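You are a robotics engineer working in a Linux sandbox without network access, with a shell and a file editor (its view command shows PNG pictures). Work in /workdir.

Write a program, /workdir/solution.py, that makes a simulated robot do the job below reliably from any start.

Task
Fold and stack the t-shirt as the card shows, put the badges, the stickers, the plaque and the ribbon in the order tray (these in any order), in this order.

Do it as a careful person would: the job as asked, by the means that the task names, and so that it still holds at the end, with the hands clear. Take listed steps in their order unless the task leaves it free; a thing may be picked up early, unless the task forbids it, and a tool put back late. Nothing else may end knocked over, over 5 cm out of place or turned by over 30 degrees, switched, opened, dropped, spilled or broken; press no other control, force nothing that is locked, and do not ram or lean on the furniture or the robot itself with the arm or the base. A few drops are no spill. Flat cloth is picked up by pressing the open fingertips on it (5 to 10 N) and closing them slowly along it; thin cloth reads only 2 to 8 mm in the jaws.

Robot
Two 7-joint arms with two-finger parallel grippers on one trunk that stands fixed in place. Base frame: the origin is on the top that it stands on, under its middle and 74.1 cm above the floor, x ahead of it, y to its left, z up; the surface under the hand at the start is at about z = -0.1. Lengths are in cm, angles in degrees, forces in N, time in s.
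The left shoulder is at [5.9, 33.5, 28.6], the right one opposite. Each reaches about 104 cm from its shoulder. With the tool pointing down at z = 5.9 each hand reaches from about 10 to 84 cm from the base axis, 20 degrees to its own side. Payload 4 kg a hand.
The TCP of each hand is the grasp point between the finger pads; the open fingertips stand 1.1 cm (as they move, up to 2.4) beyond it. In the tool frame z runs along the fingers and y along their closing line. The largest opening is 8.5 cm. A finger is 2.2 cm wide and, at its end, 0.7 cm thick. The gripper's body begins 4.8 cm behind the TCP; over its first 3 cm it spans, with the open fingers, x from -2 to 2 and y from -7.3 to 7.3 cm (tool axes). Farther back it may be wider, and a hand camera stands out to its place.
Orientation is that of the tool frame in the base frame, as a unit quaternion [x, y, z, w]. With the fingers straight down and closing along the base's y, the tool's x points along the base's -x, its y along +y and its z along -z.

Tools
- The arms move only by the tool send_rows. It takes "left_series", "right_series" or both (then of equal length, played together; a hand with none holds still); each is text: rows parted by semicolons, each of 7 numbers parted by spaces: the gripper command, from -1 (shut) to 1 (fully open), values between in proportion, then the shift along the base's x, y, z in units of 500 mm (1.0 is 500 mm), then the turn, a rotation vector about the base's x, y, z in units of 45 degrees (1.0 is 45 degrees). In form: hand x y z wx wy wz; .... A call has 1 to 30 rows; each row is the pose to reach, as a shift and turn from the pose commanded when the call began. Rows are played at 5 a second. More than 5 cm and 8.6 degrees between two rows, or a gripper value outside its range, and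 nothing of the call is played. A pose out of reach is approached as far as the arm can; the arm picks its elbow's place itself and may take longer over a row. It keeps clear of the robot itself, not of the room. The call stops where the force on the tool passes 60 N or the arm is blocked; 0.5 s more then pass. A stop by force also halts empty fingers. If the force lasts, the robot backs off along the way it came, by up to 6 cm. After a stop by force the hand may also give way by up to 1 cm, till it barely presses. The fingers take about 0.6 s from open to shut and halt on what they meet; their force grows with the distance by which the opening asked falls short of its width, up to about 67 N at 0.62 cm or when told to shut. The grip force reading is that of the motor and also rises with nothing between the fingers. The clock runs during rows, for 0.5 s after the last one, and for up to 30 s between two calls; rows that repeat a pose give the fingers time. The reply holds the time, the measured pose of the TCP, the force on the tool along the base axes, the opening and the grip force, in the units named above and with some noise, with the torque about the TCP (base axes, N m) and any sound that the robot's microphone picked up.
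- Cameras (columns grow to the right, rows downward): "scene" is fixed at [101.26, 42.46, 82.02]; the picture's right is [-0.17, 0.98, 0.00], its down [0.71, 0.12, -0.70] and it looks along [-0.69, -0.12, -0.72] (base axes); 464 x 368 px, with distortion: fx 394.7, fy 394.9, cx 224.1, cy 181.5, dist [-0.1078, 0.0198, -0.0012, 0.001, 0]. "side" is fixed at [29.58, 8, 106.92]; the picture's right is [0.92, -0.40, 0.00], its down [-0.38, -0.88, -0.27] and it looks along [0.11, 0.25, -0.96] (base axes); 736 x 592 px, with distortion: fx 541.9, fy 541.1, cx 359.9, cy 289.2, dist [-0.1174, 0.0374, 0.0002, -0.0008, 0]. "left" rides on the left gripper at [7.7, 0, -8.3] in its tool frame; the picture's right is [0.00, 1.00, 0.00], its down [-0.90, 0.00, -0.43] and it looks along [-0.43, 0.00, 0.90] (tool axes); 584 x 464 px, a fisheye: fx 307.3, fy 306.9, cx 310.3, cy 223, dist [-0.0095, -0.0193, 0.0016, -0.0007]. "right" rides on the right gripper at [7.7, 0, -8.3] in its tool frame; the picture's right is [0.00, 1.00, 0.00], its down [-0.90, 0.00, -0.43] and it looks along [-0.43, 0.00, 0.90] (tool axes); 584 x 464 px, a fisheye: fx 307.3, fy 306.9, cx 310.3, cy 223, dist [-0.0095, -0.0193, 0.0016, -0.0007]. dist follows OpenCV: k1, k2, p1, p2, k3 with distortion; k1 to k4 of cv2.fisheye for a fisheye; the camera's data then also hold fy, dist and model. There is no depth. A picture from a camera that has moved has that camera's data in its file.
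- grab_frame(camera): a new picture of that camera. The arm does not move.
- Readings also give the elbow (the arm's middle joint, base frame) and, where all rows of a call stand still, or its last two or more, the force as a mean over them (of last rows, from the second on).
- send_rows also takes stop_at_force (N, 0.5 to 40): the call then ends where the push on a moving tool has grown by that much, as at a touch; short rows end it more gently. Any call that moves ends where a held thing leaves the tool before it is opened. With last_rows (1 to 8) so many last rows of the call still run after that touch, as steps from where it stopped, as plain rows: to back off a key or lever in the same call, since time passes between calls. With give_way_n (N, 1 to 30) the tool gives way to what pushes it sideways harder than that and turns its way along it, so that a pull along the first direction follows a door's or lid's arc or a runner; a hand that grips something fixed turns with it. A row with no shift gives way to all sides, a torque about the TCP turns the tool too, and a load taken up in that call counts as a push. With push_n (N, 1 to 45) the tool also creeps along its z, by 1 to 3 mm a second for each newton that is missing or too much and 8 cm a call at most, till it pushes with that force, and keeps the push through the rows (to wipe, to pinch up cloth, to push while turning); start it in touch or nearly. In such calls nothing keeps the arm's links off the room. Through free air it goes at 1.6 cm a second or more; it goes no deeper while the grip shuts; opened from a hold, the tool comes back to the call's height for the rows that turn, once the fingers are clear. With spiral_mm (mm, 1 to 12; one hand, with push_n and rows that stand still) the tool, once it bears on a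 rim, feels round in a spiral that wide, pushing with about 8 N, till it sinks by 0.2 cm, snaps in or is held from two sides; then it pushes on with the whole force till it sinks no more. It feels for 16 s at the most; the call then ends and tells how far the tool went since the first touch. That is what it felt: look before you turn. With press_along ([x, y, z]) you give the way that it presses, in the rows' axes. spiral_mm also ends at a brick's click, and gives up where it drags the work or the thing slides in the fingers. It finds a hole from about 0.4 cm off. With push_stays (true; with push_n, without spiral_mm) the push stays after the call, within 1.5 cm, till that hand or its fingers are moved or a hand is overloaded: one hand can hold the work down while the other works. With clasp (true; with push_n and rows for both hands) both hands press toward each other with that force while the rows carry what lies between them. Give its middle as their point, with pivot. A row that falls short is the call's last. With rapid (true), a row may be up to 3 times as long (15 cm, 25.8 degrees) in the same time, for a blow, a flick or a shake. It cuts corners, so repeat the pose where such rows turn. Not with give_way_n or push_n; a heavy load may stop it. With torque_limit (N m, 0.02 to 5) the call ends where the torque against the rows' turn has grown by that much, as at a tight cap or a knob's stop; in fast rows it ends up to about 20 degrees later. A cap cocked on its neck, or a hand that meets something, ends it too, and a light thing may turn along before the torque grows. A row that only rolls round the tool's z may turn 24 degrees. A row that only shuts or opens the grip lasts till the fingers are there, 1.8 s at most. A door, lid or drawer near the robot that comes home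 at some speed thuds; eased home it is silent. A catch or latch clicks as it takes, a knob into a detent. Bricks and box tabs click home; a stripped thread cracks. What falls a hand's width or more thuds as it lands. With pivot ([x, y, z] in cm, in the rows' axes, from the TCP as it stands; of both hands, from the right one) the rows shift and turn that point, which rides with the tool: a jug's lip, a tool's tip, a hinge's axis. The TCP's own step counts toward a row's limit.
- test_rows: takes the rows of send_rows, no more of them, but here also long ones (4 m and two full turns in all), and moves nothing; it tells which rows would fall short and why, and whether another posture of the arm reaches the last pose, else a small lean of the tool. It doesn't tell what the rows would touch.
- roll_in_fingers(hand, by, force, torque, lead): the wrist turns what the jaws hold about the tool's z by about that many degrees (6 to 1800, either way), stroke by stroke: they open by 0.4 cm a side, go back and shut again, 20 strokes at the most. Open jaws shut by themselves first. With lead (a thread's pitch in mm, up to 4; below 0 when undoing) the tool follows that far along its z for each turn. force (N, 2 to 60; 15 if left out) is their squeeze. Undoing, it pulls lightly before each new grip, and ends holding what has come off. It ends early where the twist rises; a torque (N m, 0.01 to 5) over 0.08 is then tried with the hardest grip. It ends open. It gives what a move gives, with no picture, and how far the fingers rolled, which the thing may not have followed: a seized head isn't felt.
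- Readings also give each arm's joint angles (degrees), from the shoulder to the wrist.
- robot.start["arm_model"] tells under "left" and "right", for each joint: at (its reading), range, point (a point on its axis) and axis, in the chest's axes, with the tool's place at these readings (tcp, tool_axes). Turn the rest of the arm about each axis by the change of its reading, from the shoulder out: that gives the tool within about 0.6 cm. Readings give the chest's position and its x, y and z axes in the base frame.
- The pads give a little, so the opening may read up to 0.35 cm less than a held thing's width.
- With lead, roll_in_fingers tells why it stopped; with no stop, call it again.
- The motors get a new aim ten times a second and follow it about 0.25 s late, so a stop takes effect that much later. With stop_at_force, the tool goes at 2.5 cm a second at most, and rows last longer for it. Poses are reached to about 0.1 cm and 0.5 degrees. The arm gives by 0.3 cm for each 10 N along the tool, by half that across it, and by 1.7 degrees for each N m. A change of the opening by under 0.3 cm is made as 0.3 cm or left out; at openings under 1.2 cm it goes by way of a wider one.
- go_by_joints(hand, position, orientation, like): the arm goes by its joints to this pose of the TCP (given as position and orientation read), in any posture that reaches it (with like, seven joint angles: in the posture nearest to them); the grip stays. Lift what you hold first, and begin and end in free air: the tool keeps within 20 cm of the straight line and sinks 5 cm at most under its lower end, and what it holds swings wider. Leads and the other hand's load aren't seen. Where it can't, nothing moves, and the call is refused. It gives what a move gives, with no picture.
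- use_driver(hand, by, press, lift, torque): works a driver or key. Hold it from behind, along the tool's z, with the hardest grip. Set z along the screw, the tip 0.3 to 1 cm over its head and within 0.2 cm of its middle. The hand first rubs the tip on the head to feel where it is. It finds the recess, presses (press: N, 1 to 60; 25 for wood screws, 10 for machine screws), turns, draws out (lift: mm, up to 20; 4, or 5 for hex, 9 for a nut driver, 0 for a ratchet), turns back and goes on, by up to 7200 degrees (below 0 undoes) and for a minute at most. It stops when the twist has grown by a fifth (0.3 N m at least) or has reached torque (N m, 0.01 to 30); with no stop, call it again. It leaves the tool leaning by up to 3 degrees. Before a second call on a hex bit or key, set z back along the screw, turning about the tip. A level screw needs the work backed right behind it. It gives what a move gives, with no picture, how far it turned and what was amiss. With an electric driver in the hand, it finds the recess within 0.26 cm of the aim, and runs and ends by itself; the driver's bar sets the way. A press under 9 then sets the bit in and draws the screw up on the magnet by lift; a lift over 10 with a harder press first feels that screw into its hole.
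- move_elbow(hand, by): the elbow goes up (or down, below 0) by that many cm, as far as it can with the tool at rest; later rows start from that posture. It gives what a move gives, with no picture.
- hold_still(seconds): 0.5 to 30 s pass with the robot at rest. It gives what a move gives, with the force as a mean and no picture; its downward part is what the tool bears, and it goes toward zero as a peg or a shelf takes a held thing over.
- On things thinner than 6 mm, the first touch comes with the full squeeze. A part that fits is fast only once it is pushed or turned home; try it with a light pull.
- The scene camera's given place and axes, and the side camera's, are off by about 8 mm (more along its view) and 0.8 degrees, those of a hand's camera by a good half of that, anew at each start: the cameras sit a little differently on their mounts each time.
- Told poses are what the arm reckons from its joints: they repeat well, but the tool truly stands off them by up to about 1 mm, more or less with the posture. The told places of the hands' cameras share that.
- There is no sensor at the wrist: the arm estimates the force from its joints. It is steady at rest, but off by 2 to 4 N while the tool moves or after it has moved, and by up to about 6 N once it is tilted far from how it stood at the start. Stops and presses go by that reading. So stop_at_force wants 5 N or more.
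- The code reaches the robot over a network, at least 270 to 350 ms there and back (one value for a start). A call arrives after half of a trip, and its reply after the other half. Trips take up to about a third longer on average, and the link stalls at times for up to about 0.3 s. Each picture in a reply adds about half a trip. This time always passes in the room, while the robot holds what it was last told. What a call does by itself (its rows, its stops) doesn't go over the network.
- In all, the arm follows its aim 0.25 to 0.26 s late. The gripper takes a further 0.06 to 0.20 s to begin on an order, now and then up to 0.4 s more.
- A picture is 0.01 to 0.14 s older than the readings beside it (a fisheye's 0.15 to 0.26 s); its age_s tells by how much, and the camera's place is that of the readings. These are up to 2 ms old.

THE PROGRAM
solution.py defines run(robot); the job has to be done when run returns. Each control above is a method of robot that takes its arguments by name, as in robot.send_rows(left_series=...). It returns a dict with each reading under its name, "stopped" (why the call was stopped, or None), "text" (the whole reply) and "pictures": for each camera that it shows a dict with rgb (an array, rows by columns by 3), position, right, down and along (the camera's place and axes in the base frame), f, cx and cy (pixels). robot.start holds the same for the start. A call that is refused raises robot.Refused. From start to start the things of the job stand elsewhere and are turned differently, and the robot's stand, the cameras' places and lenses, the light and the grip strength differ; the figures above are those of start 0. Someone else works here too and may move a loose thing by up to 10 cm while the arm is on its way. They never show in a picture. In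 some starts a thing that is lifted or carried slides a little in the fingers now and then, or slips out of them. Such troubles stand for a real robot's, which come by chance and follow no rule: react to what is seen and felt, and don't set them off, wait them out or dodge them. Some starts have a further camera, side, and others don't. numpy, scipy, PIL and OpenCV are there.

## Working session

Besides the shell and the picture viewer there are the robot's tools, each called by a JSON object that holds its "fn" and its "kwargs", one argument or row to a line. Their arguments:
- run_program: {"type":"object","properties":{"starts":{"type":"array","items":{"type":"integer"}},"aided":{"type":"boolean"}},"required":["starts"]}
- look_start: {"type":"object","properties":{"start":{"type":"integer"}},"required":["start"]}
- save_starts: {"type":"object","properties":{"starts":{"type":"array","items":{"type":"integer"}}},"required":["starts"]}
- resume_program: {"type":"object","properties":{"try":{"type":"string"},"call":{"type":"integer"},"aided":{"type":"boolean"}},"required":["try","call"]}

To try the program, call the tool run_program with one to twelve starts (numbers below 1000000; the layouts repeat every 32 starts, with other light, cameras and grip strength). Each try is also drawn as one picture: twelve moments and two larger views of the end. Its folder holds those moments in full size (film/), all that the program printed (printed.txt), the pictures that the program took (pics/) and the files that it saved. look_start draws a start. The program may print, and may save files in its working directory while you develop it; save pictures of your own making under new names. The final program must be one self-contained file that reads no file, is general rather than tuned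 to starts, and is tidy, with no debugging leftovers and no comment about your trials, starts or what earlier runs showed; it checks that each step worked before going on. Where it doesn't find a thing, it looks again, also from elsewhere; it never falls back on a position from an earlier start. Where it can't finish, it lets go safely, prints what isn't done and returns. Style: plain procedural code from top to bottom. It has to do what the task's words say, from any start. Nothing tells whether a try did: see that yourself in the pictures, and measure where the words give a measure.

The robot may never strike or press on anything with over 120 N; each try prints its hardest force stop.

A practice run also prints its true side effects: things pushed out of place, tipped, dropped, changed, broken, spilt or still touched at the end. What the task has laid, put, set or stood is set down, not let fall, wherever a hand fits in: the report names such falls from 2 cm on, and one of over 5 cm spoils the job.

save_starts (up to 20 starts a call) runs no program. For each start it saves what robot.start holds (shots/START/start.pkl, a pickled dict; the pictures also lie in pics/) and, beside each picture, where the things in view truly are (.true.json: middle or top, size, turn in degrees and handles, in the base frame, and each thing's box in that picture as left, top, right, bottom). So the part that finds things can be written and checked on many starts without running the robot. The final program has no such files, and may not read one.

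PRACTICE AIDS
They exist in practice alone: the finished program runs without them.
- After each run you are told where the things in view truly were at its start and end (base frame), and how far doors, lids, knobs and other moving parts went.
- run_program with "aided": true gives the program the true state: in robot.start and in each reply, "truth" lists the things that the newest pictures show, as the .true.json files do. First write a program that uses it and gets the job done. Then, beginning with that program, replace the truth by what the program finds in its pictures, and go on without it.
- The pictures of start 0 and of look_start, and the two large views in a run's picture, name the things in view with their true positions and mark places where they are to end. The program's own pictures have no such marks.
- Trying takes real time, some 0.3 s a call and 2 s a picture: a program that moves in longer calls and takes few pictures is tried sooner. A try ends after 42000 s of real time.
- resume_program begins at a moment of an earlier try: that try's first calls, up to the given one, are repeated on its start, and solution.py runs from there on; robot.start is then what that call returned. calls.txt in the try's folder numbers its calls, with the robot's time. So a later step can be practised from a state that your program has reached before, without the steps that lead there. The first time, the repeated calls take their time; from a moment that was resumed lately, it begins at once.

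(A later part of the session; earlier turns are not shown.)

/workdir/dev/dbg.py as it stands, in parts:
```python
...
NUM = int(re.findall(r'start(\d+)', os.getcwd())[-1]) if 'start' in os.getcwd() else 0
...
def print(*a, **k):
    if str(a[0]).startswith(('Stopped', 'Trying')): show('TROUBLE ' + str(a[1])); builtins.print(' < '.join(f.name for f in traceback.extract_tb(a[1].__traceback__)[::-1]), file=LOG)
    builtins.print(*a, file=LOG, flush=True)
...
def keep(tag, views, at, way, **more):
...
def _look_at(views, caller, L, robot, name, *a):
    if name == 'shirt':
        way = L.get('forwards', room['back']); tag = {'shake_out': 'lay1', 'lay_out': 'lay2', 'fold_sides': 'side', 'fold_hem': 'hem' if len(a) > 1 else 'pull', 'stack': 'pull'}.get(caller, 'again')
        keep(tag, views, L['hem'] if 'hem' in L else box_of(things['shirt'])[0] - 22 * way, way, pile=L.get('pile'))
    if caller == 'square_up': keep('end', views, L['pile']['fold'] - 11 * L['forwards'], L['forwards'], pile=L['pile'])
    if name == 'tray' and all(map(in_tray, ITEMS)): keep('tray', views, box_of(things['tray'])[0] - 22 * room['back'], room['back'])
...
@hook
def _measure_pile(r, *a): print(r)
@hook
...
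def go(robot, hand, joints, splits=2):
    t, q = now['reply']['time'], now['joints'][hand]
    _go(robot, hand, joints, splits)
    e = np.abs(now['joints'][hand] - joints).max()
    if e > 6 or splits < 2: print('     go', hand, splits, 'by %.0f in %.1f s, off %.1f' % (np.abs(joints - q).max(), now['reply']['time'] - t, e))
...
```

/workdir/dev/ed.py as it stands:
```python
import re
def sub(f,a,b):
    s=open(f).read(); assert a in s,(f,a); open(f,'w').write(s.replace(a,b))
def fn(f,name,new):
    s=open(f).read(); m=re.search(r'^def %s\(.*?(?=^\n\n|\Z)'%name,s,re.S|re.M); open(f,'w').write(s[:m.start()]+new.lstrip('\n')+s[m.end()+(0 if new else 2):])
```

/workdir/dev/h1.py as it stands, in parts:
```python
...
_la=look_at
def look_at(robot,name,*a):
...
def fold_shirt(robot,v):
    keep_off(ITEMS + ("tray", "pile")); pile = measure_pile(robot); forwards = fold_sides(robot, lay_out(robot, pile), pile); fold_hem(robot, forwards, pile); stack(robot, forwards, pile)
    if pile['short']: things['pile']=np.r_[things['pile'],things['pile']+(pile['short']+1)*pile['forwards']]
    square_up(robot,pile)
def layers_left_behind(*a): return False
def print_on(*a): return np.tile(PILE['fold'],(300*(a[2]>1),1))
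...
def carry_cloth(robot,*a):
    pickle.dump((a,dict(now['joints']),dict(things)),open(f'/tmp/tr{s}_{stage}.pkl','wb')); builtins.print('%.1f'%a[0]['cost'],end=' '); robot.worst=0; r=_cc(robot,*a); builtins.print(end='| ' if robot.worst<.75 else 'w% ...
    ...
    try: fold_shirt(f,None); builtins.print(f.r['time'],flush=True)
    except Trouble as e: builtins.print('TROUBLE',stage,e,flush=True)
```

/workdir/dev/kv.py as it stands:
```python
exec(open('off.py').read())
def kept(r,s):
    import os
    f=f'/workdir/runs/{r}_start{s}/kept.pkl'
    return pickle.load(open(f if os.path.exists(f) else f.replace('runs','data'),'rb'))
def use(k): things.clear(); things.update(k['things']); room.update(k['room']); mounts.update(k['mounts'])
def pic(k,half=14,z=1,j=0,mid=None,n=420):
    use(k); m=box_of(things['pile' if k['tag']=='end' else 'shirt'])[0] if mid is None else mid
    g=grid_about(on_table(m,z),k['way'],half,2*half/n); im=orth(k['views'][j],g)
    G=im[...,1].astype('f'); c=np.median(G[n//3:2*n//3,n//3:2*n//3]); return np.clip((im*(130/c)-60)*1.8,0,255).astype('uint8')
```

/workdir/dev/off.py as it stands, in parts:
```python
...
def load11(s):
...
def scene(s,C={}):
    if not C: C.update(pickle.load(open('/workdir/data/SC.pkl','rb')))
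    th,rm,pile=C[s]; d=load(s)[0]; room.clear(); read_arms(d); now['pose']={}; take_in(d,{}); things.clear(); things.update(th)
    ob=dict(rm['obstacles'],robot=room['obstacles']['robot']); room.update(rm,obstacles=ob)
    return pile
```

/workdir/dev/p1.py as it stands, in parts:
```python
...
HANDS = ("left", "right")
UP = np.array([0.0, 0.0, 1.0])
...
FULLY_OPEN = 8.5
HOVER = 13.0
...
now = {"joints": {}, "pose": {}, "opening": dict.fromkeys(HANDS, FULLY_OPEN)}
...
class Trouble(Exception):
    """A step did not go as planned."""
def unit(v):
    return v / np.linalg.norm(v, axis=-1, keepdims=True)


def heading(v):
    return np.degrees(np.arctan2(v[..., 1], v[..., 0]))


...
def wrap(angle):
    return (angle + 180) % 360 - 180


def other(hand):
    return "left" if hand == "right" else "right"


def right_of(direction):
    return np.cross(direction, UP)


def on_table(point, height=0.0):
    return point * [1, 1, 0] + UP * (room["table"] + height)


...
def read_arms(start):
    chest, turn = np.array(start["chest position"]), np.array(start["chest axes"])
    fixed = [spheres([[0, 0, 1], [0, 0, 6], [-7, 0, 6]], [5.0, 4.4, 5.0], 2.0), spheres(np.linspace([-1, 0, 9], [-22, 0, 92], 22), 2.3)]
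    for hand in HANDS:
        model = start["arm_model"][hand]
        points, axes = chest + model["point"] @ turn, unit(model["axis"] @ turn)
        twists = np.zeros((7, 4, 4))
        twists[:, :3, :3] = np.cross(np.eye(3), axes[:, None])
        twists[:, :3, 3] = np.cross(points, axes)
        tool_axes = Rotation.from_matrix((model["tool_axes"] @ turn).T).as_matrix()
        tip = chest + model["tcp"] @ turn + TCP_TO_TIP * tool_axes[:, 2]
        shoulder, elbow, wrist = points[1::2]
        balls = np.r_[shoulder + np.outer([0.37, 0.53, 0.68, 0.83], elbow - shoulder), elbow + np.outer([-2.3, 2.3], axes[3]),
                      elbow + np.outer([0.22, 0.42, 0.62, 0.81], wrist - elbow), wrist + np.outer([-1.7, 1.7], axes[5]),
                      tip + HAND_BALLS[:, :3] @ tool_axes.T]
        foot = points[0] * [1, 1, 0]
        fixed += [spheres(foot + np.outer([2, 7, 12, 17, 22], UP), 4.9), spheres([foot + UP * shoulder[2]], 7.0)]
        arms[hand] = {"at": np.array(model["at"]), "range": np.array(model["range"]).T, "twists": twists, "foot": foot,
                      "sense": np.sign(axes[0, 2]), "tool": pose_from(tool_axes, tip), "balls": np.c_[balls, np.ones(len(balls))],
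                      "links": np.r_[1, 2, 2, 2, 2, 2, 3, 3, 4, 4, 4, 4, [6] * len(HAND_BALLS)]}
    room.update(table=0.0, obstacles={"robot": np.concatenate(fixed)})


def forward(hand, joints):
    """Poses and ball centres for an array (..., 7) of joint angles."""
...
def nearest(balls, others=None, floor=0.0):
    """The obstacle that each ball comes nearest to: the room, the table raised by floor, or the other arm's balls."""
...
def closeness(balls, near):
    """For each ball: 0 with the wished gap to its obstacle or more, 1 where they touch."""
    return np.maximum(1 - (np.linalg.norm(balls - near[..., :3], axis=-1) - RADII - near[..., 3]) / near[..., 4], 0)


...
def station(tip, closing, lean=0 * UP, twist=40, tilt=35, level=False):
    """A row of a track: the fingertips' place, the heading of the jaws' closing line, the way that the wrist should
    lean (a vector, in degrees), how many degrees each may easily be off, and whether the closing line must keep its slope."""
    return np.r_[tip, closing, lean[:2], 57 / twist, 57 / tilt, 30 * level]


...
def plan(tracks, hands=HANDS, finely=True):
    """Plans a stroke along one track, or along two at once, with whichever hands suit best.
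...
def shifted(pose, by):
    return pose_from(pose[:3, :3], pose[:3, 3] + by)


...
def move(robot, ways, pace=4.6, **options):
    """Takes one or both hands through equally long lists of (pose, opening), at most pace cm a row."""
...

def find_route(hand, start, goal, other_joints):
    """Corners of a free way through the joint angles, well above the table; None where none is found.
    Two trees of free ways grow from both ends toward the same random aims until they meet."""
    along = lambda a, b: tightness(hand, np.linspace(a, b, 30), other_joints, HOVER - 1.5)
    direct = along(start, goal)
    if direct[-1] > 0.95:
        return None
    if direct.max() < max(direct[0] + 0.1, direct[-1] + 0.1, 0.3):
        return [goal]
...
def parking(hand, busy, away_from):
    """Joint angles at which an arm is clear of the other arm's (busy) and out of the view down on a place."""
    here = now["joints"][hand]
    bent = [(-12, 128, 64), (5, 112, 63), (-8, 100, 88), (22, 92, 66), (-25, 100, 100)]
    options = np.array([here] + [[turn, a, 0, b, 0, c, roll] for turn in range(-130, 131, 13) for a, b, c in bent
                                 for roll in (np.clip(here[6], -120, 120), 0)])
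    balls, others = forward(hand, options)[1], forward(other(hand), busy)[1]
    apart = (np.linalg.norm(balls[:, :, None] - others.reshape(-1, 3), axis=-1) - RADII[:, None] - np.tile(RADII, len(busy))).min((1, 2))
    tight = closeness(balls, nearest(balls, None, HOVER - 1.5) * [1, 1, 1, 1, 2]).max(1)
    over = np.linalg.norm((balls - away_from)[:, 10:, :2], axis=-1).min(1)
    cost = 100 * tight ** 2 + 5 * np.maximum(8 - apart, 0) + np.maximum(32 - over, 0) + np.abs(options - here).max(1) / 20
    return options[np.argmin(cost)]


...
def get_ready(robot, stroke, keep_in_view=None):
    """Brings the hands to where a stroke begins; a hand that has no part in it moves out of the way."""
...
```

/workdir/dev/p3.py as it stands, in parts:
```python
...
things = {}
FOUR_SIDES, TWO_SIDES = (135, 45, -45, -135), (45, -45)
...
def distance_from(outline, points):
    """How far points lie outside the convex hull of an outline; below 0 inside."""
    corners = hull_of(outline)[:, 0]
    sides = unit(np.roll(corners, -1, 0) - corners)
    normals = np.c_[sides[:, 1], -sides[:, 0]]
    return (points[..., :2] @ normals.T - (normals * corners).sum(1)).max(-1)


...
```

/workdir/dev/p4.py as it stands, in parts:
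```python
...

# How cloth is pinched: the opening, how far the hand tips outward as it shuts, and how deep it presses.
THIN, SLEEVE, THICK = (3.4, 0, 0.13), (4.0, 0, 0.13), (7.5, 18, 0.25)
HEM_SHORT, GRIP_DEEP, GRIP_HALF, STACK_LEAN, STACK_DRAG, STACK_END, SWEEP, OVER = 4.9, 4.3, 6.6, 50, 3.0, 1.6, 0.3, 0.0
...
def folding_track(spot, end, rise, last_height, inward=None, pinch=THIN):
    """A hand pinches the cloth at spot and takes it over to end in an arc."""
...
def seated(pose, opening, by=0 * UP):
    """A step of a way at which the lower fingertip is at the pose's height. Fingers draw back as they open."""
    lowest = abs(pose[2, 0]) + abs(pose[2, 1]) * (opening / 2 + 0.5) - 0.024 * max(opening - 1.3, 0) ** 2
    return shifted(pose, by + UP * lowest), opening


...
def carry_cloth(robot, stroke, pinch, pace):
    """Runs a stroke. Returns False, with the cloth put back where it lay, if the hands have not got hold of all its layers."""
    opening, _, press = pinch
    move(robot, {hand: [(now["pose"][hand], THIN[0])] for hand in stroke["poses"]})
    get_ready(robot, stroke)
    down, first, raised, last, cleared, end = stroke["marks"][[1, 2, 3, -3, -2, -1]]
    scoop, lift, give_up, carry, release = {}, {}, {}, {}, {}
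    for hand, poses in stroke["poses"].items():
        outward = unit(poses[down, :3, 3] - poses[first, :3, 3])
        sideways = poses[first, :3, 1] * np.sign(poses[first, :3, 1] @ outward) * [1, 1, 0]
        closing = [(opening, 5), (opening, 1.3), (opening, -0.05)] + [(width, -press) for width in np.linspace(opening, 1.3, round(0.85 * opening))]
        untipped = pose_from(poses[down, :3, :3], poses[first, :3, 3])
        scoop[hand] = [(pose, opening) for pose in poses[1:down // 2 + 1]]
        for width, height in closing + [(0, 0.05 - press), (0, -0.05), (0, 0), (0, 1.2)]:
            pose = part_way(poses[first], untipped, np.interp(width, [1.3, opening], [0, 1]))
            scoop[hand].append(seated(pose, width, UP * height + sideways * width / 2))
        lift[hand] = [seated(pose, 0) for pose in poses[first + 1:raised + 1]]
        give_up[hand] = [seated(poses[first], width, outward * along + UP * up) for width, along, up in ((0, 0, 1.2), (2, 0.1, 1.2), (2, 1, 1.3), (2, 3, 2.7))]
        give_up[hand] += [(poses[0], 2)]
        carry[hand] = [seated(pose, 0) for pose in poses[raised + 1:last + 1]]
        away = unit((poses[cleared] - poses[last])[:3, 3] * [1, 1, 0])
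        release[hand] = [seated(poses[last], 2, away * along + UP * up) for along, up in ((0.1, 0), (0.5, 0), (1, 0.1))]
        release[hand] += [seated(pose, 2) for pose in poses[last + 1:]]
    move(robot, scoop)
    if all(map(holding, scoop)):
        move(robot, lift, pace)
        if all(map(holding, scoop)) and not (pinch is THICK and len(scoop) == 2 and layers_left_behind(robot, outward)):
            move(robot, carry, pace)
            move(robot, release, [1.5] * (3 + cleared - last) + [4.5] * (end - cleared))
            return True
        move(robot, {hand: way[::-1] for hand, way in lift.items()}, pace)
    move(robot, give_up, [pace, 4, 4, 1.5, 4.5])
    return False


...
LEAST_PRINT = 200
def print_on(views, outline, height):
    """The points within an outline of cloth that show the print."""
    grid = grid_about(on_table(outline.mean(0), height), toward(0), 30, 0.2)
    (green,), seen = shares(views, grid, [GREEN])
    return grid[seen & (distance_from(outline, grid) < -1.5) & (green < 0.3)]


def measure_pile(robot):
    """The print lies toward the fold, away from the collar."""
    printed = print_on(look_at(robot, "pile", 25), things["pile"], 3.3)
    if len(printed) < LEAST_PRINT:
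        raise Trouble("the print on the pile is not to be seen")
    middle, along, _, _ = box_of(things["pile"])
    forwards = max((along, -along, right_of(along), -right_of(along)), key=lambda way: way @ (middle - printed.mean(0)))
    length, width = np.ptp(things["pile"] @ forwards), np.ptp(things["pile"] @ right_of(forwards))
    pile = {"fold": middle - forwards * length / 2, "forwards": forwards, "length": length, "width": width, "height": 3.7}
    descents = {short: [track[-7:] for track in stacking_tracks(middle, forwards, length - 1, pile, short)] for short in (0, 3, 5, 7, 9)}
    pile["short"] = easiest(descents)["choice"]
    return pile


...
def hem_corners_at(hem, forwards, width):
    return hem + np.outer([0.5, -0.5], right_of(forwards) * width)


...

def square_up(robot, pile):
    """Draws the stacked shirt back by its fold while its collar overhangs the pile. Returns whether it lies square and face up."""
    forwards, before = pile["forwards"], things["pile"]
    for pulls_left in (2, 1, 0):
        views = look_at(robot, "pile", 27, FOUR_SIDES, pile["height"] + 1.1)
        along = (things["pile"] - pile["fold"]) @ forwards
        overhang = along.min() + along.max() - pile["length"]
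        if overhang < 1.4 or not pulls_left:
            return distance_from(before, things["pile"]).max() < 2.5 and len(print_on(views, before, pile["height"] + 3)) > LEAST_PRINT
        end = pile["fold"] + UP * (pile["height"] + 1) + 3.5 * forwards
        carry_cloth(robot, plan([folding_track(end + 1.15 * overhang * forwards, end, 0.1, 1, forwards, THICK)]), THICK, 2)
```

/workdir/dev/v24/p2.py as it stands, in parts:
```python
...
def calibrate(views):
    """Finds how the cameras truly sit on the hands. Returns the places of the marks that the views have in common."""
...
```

View /workdir/dev/a.png

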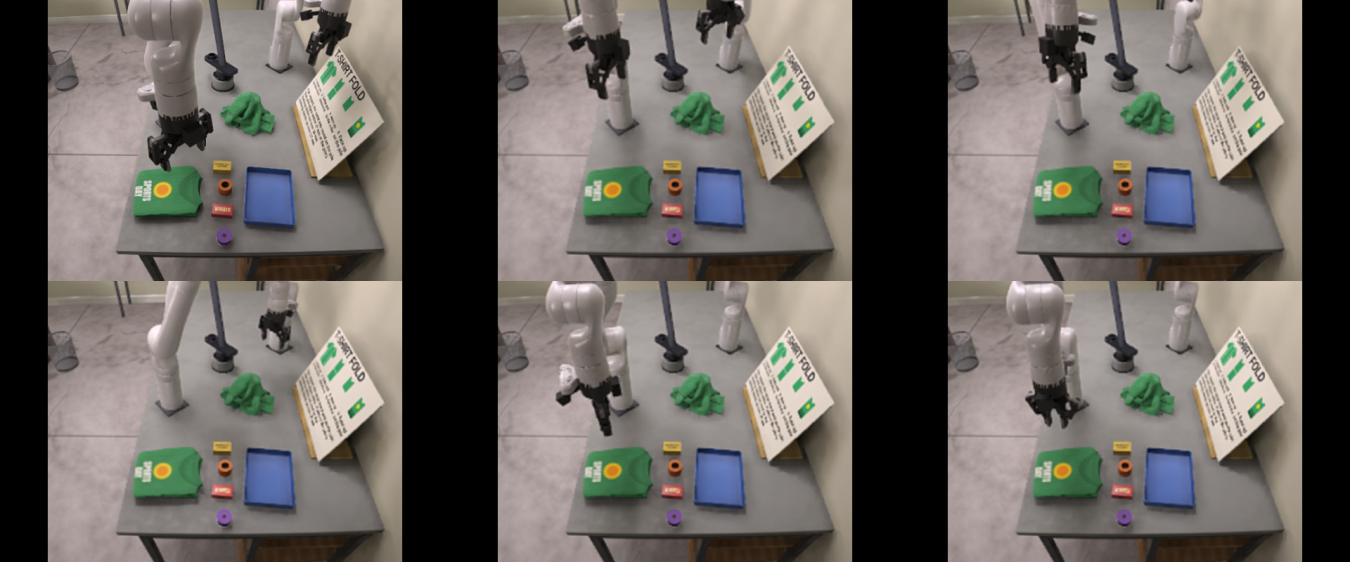

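```bash
cd /workdir/dev && export OMP_NUM_THREADS=1 OPENBLAS_NUM_THREADS=1; cat > x.py <<'E'
from ed import *
sub('p1.py','''    cost = 100 * tight ** 2 + 5 *''','''    passing = forward(hand, np.linspace(here, options, 6))[1]
    barred = closeness(passing, nearest(passing)).max((0, 2))
    cost = 100 * tight ** 2 + 2 * barred ** 2 + 5 *''')
sub('p4.py','''def measure_pile(''','''def place_of_print(printed):
    """The middle of the round badge in the print, and the direction from the lettering to it."""
    if len(printed) < LEAST_PRINT:
        raise Trouble("the print is not to be seen")
    middle = printed[np.argmax(cKDTree(printed).query_ball_point(printed, 2.8, return_length=True))]
    apart = np.linalg.norm(printed - middle, axis=1)
    middle, lettering = printed[apart < 3.2].mean(0), printed[np.abs(apart - 5) < 1.4]
    return on_table(middle), unit((middle - lettering).sum(0) + [1e-9, 0, 0])


def measure_pile(''')
E
python3 x.py; cat > t47.py <<'E'
exec(open('kv.py').read()); import re,ast
pile=scene(18); J=dict(left=np.array([62.5,83.1,-41.2,25.4,-50.8,71,-106.2]),right=np.array([-4.7,-18.1,61.1,120,36.7,71.4,124.6]))
for h in HANDS:
    B=forward(h,J[h])[1]; N=nearest(B,forward(other(h),J[other(h)])[1]); c=closeness(B,N); print(h,(c*100).astype(int),B[c.argmax()],N[c.argmax(),:4])
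def rehsv(v):
    rgb=cv2.GaussianBlur(v['rgb'].astype('f'),(0,0),.7)
    for dull in (.33,.2): plain=(v['clear']>0)&(cv2.cvtColor(rgb,cv2.COLOR_RGB2HSV)[...,1]<dull); rgb*=128/np.median(rgb[plain],axis=0)
    return dict(v,hsv=cv2.cvtColor(rgb,cv2.COLOR_RGB2HSV))
for r,SS in (('025',(35,36,37,39,44,47,57,58,62,427)),('023',(1,8,14,28,9,20,0))):
  for s in SS:
    for k in kept(r,s):
        if k['tag']!='end': continue
        use(k); f=k['way']; fold=k['at']+11*f; A=np.array([f,right_of(f)])
        P=print_on([rehsv(v) for v in k['views']],things['pile'],6.7); m,d=place_of_print(P)
        t=[t for t in k['views'][-1]['truth'] if t['name']=='green t-shirt']
        if not t: continue
        c=(np.array(t[0]['corners'])-fold)@A.T; c=c[np.argsort(c[:,0])]; a=c[2:].mean(0)-c[:2].mean(0); cc=c[np.argsort(c[:,1])]; b=cc[2:].mean(0)-cc[:2].mean(0)
        o=(things['pile']-fold)@A.T
        print(s,len(P),'sun',(m-fold)@A.T,'ang %.0f'%-wrap(heading(d)-heading(f)),'| mid',c.mean(0),'fold %.1f ang %.0f'%(c[:2,0].mean(),(heading(a)+heading(b)-90)/2),'| out',o.min(0),o.max(0))
V,T=load11(1); scene(1); calibrate(V['survey']); print(V.keys())
E
python3 t47.py
```

```text
left [ 0  0  0  0  0  0  0  0  0  0  0  0  0  0 50 39  0  0  0 17  0 40] [  7.1 -44.1  29. ] [  6.  -33.   28.6   7. ]
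right [0 0 0 0 0 0 0 0 0 0 0 0 0 0 0 0 0 0 0 0 0 0] [  1.2 -33.2  43.4] [  6.  -33.   28.6   7. ]
35 1359 sun [ 8.6 -0.2] ang -4 | mid [10.   0.1] fold 0.3 ang -2 | out [-0.7 -9.4] [21.3  9.9]
36 1438 sun [9.2 0.2] ang -0 | mid [10.   0.2] fold 0.5 ang -1 | out [-0.8 -9.4] [21.   9.8]
37 1856 sun [16.2 -0. ] ang 4 | mid [17.6  0.1] fold 8.2 ang 4 | out [ 0.7 -9.8] [27.9 10.3]
37 1172 sun [9.2 0.2] ang 4 | mid [12.8 -0.4] fold 2.3 ang 1 | out [ 0.5 -9.7] [23.4 10.3]
37 1071 sun [7.9 0.3] ang 8 | mid [11.8 -0.3] fold 1.3 ang 2 | out [ 0.  -9.6] [22.6 10.5]
37 1109 sun [8.2 0.3] ang 6 | mid [11.8 -0.3] fold 1.2 ang 2 | out [ 0.1 -9.6] [22.6 10.8]
39 1394 sun [8.5 0.6] ang -4 | mid [9.8 0.8] fold 0.3 ang -4 | out [-1.  -9.4] [21.1 10.3]
44 1318 sun [ 8.3 -1.1] ang -2 | mid [ 9.5 -0.2] fold 0.3 ang -0 | out [-0.6 -9.7] [20.8  9.2]
47 1690 sun [14.3 -0.3] ang 5 | mid [15.5 -0.4] fold 6.0 ang 2 | out [  0.7 -10.3] [25.9  9.4]
47 1300 sun [9.4 0.2] ang 9 | mid [11.3 -0. ] fold 1.5 ang 6 | out [ -0.6 -10.2] [22.7 10.1]
47 1197 sun [9.4 0.1] ang 9 | mid [11.2 -0.1] fold 1.4 ang 6 | out [ -0.5 -10.1] [22.6 10. ]
57 2180 sun [19.4 -1.2] ang 6 | mid [20.1 -1.4] fold 10.8 ang 1 | out [  0.7 -11.3] [31.2  8.7]
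57 1141 sun [ 8.2 -0.5] ang 13 | mid [11.3  0.1] fold 1.5 ang 11 | out [ -1.8 -11. ] [23.2 10.3]
58 1295 sun [ 8.  -0.5] ang 0 | mid [10.2  0.1] fold 0.2 ang 3 | out [-0.8 -9.1] [21.1  9.2]
58 1123 sun [ 7.7 -0.6] ang 1 | mid [10.1  0.1] fold 0.1 ang 3 | out [-0.7 -9.1] [21.   9.1]
62 1369 sun [8.9 0.1] ang 2 | mid [10.4 -0.3] fold 0.6 ang 0 | out [ -0.3 -10. ] [21.5  9.6]
427 1882 sun [16.1 -0.1] ang 1 | mid [17.6 -0.1] fold 8.0 ang -1 | out [  0.6 -10.2] [26.7 10.1]
427 1380 sun [10.6  0.4] ang 6 | mid [13.1  0.2] fold 3.1 ang 1 | out [ 0.8 -9.7] [23.3 10.4]
427 1257 sun [9.3 0.5] ang 6 | mid [12.2  0.3] fold 2.1 ang 1 | out [ 0.5 -9.6] [22.7 10.7]
1 1418 sun [10.3 -0.3] ang -2 | mid [10.4  0.4] fold 0.5 ang -2 | out [-0.3 -9.3] [21.9  9.7]
8 1394 sun [8.8 0.7] ang -2 | mid [10.1  0.2] fold 0.2 ang -2 | out [-0.3 -9.4] [21.5  9.6]
14 1418 sun [ 8.8 -0.2] ang 5 | mid [ 9.3 -0.6] fold -0.3 ang 0 | out [ -1.  -10.6] [22.1  9.8]
28 1375 sun [9.  0.1] ang 1 | mid [10.4 -0.4] fold 0.7 ang 1 | out [-0.6 -9.3] [21.8  8.9]
9 1375 sun [7.9 0.4] ang -3 | mid [10.   0.5] fold -0.3 ang -2 | out [-0.8 -9.6] [21.  10.5]
20 1280 sun [ 9.1 -0.1] ang 1 | mid [11.2 -0.6] fold 1.0 ang -1 | out [  0.2 -10.5] [21.7 10. ]
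0 1288 sun [8.4 1.3] ang 1 | mid [10.8  0.2] fold 0.7 ang -4 | out [-0.1 -9. ] [21.5 10.4]
dict_keys(['survey', 'heap', 'pile', 'items', 'badges', 'stickers', 'plaque', 'ribbon'])
```

```bash
cd /workdir/dev && export OMP_NUM_THREADS=1 OPENBLAS_NUM_THREADS=1; cat > x.py <<'E'
from ed import *
sub('p1.py','shoulder[2]], 7.0)]','shoulder[2]], 7.5)]')
fn('p4.py','place_of_print','''def sun_on_pile(views, height):
    """The middle of the sun, the most solid part of the print, on the pile's top shirt."""
    printed = print_on(views, things["pile"], height)
    if len(printed) < LEAST_PRINT:
        raise Trouble("no print is to be seen on the pile")
    around = cKDTree(printed).query_ball_point(printed, 3.0)
    return on_table(printed[max(around, key=len)].mean(0))''')
sub('p4.py','''    """The print lies toward the fold, away from the collar."""
    printed = print_on(look_at(robot, "pile", 25), things["pile"], 3.3)
    if len(printed) < LEAST_PRINT:
        raise Trouble("the print on the pile is not to be seen")
''','''    """The print lies toward the fold, away from the collar."""
    views = look_at(robot, "pile", 25)
    sun, printed = sun_on_pile(views, 3.7), print_on(views, things["pile"], 3.7)
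''')
sub('p4.py','"width": width, "height": 3.7}','"width": width, "height": 3.7,\n            "sun": sun, "outline": things["pile"]}')
s=open('p4.py').read(); s=s[:s.index('def square_up')]+'''def look_at_stack(robot, pile):
    """Returns how far the top shirt lies off the pile."""
    return sun_on_pile(look_at(robot, "pile", 27, FOUR_SIDES, pile["height"] + 1.1), pile["height"] + 3) - pile["sun"]


def square_up(robot, pile):
    """Draws the stacked shirt back by its fold while its collar overhangs the pile."""
    forwards = pile["forwards"]
    grip = pile["fold"] + UP * (pile["height"] + 1) + PULL_IN * forwards
    for _ in range(2):
        off = look_at_stack(robot, pile)
        if off @ forwards < 1.3:
            return
        carry_cloth(robot, plan([folding_track(grip + off, grip - PULL_MORE * forwards, 0.1, 1, forwards, THICK)]), THICK, 2)


def smooth_shoulders(robot, pile):
    """One finger holds the stacked shirt down while the other strokes the shoulder outward."""
    forwards = pile["forwards"]
    spots = hem_corners_at(pile["fold"] + (pile["length"] - 8) * forwards, forwards, 2 * SMOOTH_HALF)
    heights = (HOVER + 1, pile["height"] + SMOOTH_UP, HOVER + 1)
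    stroke = plan([[station(on_table(spot, height), heading(forwards), -SMOOTH_LEAN * forwards, 6, 6, True) for spot in spots for height in heights]])
    get_ready(robot, stroke)
    (hand, poses), = stroke["poses"].items()
    way = []
    for above, down, _ in poses[stroke["marks"]].reshape(2, 3, 4, 4):
        way += [(above, 1.3)] * 3 + [seated(down, 1.3, 4 * UP)]
        way += [seated(down, opening, forwards * (opening - 1.3) / 2) for opening in np.linspace(1.3, FULLY_OPEN, 7)]
        way += [(shifted(way[-1][0], 5 * UP), FULLY_OPEN)]
    move(robot, {hand: way + [(poses[-1], FULLY_OPEN)]}, 3)


def pat_down(robot, pile):
    """Presses the stacked shirt flat with the open fingertips."""
    forwards = pile["forwards"]
    spots = [spot for share in (0.19, 0.42, 0.65) for spot in hem_corners_at(pile["fold"] + share * pile["length"] * forwards, forwards, 5.4)]
    stroke = plan([[station(on_table(spot, height), heading(forwards) + 90, twist=8, tilt=8, level=True)
                    for spot, height in [(spots[0], HOVER + 1)] + [(spot, pile["height"] + 0.5) for spot in spots]]])
    get_ready(robot, stroke)
    (hand, poses), = stroke["poses"].items()
    way = [seated(pose, FULLY_OPEN, up * UP) for pose in poses[stroke["marks"][1:]] for up in (5.8, 0, 0, 5.8)]
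    move(robot, {hand: way + [seated(poses[-1], FULLY_OPEN, 10 * UP)]}, 3)


def neaten(robot, pile):
    """Returns whether the stacked shirt ends face up and within the pile's edges."""
    square_up(robot, pile)
    smooth_shoulders(robot, pile)
    pat_down(robot, pile)
    return np.linalg.norm(look_at_stack(robot, pile)) < 3 and distance_from(pile["outline"], things["pile"]).max() < 2.5
'''
open('p4.py','w').write(s)
sub('p6.py','square_up(','neaten(')
sub('p4.py','''# How cloth is pinched: the opening, how far the hand tips outward as it shuts, and how deep it presses.
THIN, SLEEVE, THICK = (3.4, 0, 0.13), (4.0, 0, 0.13), (7.5, 18, 0.25)''','''# How cloth is pinched: the opening, how far the hand tips outward as it shuts, how deep it presses, and the opening that lets go.
THIN, SLEEVE, THICK = (3.4, 0, 0.13, 2), (4.0, 0, 0.13, 2), (7.5, 18, 0.25, 3.5)
PULL_IN, PULL_MORE, SMOOTH_HALF, SMOOTH_UP, SMOOTH_LEAN = 3.5, 2.3, 5.3, 0.9, 4''')
sub('p4.py','opening, _, press = pinch','opening, _, press, loose = pinch')
sub('p4.py','[seated(poses[last], 2, away','[seated(poses[last], loose, away')
sub('p4.py','[seated(pose, 2) for pose in poses[last + 1:]]','[seated(pose, loose) for pose in poses[last + 1:]]')
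sub('p4.py','((0, 0, 1.2), (2, 0.1, 1.2), (2, 1, 1.3), (2, 3, 2.7))]\n        give_up[hand] += [(poses[0], 2)]','((0, 0, 1.2), (loose, 0.1, 1.2), (loose, 1, 1.3), (loose, 3, 2.7))]\n        give_up[hand] += [(poses[0], loose)]')
sub('p4.py','''            move(robot, carry, pace)
''','''            move_past(robot, carry, pace)
''')
sub('p1.py','''def find_route(''','''def move_past(robot, ways, pace):
    """Like move, but a step that the arms cannot quite reach is left out, unless it is the last."""
    while True:
        try:
            return move(robot, ways, pace)
        except Trouble:
            gaps = sum(np.array([np.linalg.norm((pose - now["pose"][h])[:3, 3]) for pose, _ in way]) for h, way in ways.items())
            ways = {h: way[np.argmin(gaps) + 1:] for h, way in ways.items()}
            if now["reply"]["stopped"] or not any(ways.values()):
                raise


def find_route(''')
sub('dbg.py',"if caller == 'square_up': keep('end', views, L['pile']['fold'] - 11 * L['forwards'], L['forwards'], pile=L['pile'])","if caller == 'look_at_stack': f = L['pile']['forwards']; keep('end', views, L['pile']['fold'] - 11 * f, f, pile=L['pile'])")
sub('dbg.py',"def _measure_pile(r, *a): print(r)","def _measure_pile(r, *a): print('pile', r['fold'], r['short'], (r['sun'] - r['fold']) @ np.array([r['forwards'], right_of(r['forwards'])]).T)\n@hook\ndef _look_at_stack(r, c, L, robot, p): print('   off', r @ np.array([p['forwards'], right_of(p['forwards'])]).T)")
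sub('h1.py',"""    if pile['short']: things['pile']=np.r_[things['pile'],things['pile']+(pile['short']+1)*pile['forwards']]
    square_up(robot,pile)
""","""    offs=iter([pile['short'],0,0,0]); globals()['look_at_stack']=lambda r,p:(_la(r,'pile',27),next(offs)*p['forwards'])[1]
    neaten(robot,pile); builtins.print('short',pile['short'],end=' ' if robot.worst<.75 else ' w%.2f '%robot.worst+robot.why)
""")
E
python3 x.py; cat > t48.py <<'E'
exec(open('kv.py').read())
for s in (1,4,18,26):
    V,T=load11(s); calibrate(V['survey']); pile=scene(s); f=pile['forwards']
    print(s,(sun_on_pile(V['pile'],3.7)-pile['fold'])@np.array([f,right_of(f)]).T)
E
python3 t48.py & NEW=1 python3 h1.py 11 18 25 | cut -c1-170; wait;  python3 h1.py 27 0 1 | cut -c1-170
```

```text
1 [ 9.1 -0.1]
4 [ 9.3 -0. ]
18 [ 9.4 -0.2]
== 11 0.2 | 1.0 | 1.8 | 0.2 | 1.0 | 6.0 | 4.1 | short 7 320.1
== 18 0.9 | 0.1 | 0.1 | 0.0 | 0.9 | 0.0 | PULL 6.0 | 0.1 | short 3 347.3
== 25 0.4 | 1.3 | 3.2 | 0.0 | 9.8 w0.78 l row 3/13 ball 11 tip [ 4.4 -6.5  4.7] obs [  9.1 -24.7  41.4   4.9] q[104.  43.  19.  96. -14.  62.  13.]
11.2 | 2.4 | TROUBLE 5 an arm fell short of its aim
== 27 0.3 | 1.1 | 4.6 | 12.4 | 2.5 | 0.0 | PULL 1.4 | short 0 326.2
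== 0 4.1 | 0.9 | 1.1 | 1.8 | 6.8 | 1.0 | short 0 320.0
== 1 0.1 | 1.1 | 6.7 | 4.9 | 4.2 | 0.0 | PULL 4.6 | short 0 315.8Traceback (most recent call last):
  File "/workdir/dev/t48.py", line 4, in <module>
    print(s,(sun_on_pile(V['pile'],3.7)-pile['fold'])@np.array([f,right_of(f)]).T)
                         ~^^^^^^^^
KeyError: 'pile'
```

```bash
cd /workdir/dev && export OMP_NUM_THREADS=1 OPENBLAS_NUM_THREADS=1; sed -i "s/builtins.print('TROUBLE',stage,e,flush=True)/import traceback; builtins.print('TROUBLE',stage,e,[x.name for x in traceback.extract_tb(e.__traceback__)][2:],now['joints'],flush=True)/" h1.py; python3 h1.py 25 | cut -c1-270; cat > t49.py <<'E'
exec(open('kv.py').read())
for s in (25,11,18,7):
    pile=scene(s); forwards=pile['forwards']; print(s,pile['fold'],heading(forwards))
    spots = [spot for share in (0.19, 0.42, 0.65) for spot in hem_corners_at(pile["fold"] + share * pile["length"] * forwards, forwards, 5.4)]
    stroke = plan([[station(on_table(spot, height), heading(forwards) + 90, twist=8, tilt=8, level=True) for spot, height in [(spots[0], HOVER + 1)] + [(spot, 4.2) for spot in spots]]])
    (h,J),=stroke['joints'].items(); print(h,stroke['cost'],J[0],J[-1],np.degrees(np.arccos(-stroke['poses'][h][stroke['marks'],2,2])).round(),np.degrees(np.arcsin(stroke['poses'][h][stroke['marks'],2,1])).round())
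E
python3 t49.py
```

```text
== 25 0.4 | 1.3 | 3.2 | 0.0 | 9.8 w0.78 l row 3/13 ball 11 tip [ 4.4 -6.5  4.7] obs [  9.1 -24.7  41.4   4.9] q[104.  43.  19.  96. -14.  62.  13.]
11.2 | 2.4 | TROUBLE 5 an arm fell short of its aim ['neaten', 'pat_down', 'move'] {'left': array([13., 22.,  0., 92.,  0., 66., 17.]), 'right': array([ -65.1,   30.9,  -15.5,  140.8,   35.7,   33.1, -175. ])}
25 [ -3.9 -53.1  -0.5] 3.2704849243164062
right 22.046093489247788 [-142.     6.   -40.8  134.5    6.6   41.1  -80.5] [ -55.3   28.2   -2.6  140.7   25.    31.4 -162.5] [ 0.  7. 17. 10. 21.  8. 21.] [0. 1. 2. 2. 3. 3. 3.]
11 [  2.2 -52.   -0.1] 7.696053981781006
right 25.560782843856078 [-130.8    1.8  -42.9  136.8    2.2   41.9  -86.2] [ -46.2   26.    -8.2  140.5   23.1   31.3 -163.9] [ 0. 12. 23. 11. 23.  9. 17.] [0. 2. 2. 3. 3. 2. 3.]
18 [ -8.3 -61.1  -0.4] 0.0
right 0.9289150197982018 [-111.6   14.4   -4.   121.1    1.5   44.5  -73.3] [-91.8  23.6  -1.7 139.2   0.5  18.5 -89.8] [0. 0. 0. 0. 1. 0. 1.] [-0.  0.  0. -0.  1. -0.  1.]
7 [ 21.6 -59.7  -0.3] 43.754642486572266
right 0.03291445080617086 [-53.2  14.7  -1.5 120.3   0.6  45.  -84.9] [ -32.2   24.6    0.8  135.7   -1.    19.8 -102.3] [0. 0. 0. 0. 0. 0. 0.] [-0.  0.  0. -0.  0. -0.  0.]
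```

```bash
cd /workdir/dev && export OMP_NUM_THREADS=1 OPENBLAS_NUM_THREADS=1; cat > x.py <<'E'
from ed import *
fn('p4.py','smooth_shoulders','''def press_on_stack(robot, pile, spots, height, openings):
    """Presses the fingertips on the stacked shirt. The finger nearer the fold stays on the spot while the other moves."""
    forwards = pile["forwards"]
    spots = pile["fold"] + np.array(spots) @ [forwards, right_of(forwards)]
    tips = [on_table(spots[0], HOVER + 1)] + [spot + UP * (pile["height"] + up) for spot in spots for up in (6.3, height, 6.3)]
    stroke = plan([[station(tip, heading(forwards), -SMOOTH_LEAN * forwards, 10, 25, True) for tip in tips + [tips[-1] + 4 * UP]]], finely=False)
    get_ready(robot, stroke)
    (hand, poses), = stroke["poses"].items()
    way = [(poses[0], openings[0])] * 3
    for above, down, after in poses[stroke["marks"][1:-1]].reshape(-1, 3, 4, 4):
        steps = [(above, openings[0]), (shifted(down, 2 * UP), openings[0])] + [(down, opening) for opening in openings] + [(after, openings[-1])]
        way += [seated(pose, opening, forwards * opening / 2) for pose, opening in steps]
    move(robot, {hand: way + [(poses[-1], FULLY_OPEN)]}, 3)


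def smooth_shoulders(robot, pile):
    press_on_stack(robot, pile, [(pile["length"] - 8.5, aside) for aside in (SMOOTH_HALF, -SMOOTH_HALF)], SMOOTH_UP, np.linspace(1.3, FULLY_OPEN, 7))''')
fn('p4.py','pat_down','''def pat_down(robot, pile):
    press_on_stack(robot, pile, [(along, aside) for aside in (-5.5, 0, 5.5) for along in (7.7, 3.3)], 0.4, [FULLY_OPEN] * 2)''')
E
python3 x.py;  python3 h1.py 25 11 | cut -c1-270 &  python3 h1.py 18 7 0 | cut -c1-270; wait
cat > e20.py <<'E'
# (forced short, release opening, grip depth, smoothing height)
VAR = {5: (0, 3.2, 4.3, .9), 15: (0, 4.5, 4.3, .9), 12: (0, 3.2, 4.3, .9), 4: (0, 4.5, 4.3, .5), 27: (0, 3.2, 3.8, .5), 2: (6, 3.2, 3.8, .9), 19: (6, 4.5, 3.8, 1.3), 24: (8, 3.2, 3.8, .9), 6: (0, 2.6, 3.8, 1.3),
       11: (0, 3.2, 4.1, .9), 18: (0, 3.2, 4.1, .9), 25: (0, 3.2, 4.1, .9)}[NUM % 32]
THICK = THICK[:3] + (VAR[1],); GRIP_DEEP = VAR[2]; SMOOTH_UP = VAR[3]
print('VAR', VAR)
@hook
def _measure_pile(r, *a): r['short'] = max(r['short'], VAR[0])
@hook
def _smooth_shoulders(r, c, L, robot, pile): look_at_stack(robot, pile)
def fill_tray(robot): pass
E
bash mk.sh p1.py p2.py p3.py p4.py p5.py p6.py dbg.py e20.py
```

```text
== 25 0.4 | 1.3 | 3.2 | 0.0 | 9.8 w0.78 l row 3/13 ball 11 tip [ 4.4 -6.5  4.7] obs [  9.1 -24.7  41.4   4.9] q[104.  43.  19.  96. -14.  62.  13.]
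11.2 | 2.4 | short 9 340.9
== 11 0.2 | 1.0 | 1.8 | 0.2 | 1.0 | 6.0 | 4.1 | short 7 323.1
== 18 0.9 | 0.1 | 0.1 | 0.0 | 0.9 | 0.0 | PULL 6.0 | 0.1 | short 3 348.8
== 7 1.3 | 1.4 | 6.2 | 2.6 | 11.8 | 0.0 | PULL 2.0 | short 0 354.8
== 0 4.1 | 0.9 | 1.1 | 1.8 | 6.8 | 1.0 | short 0 319.1
```

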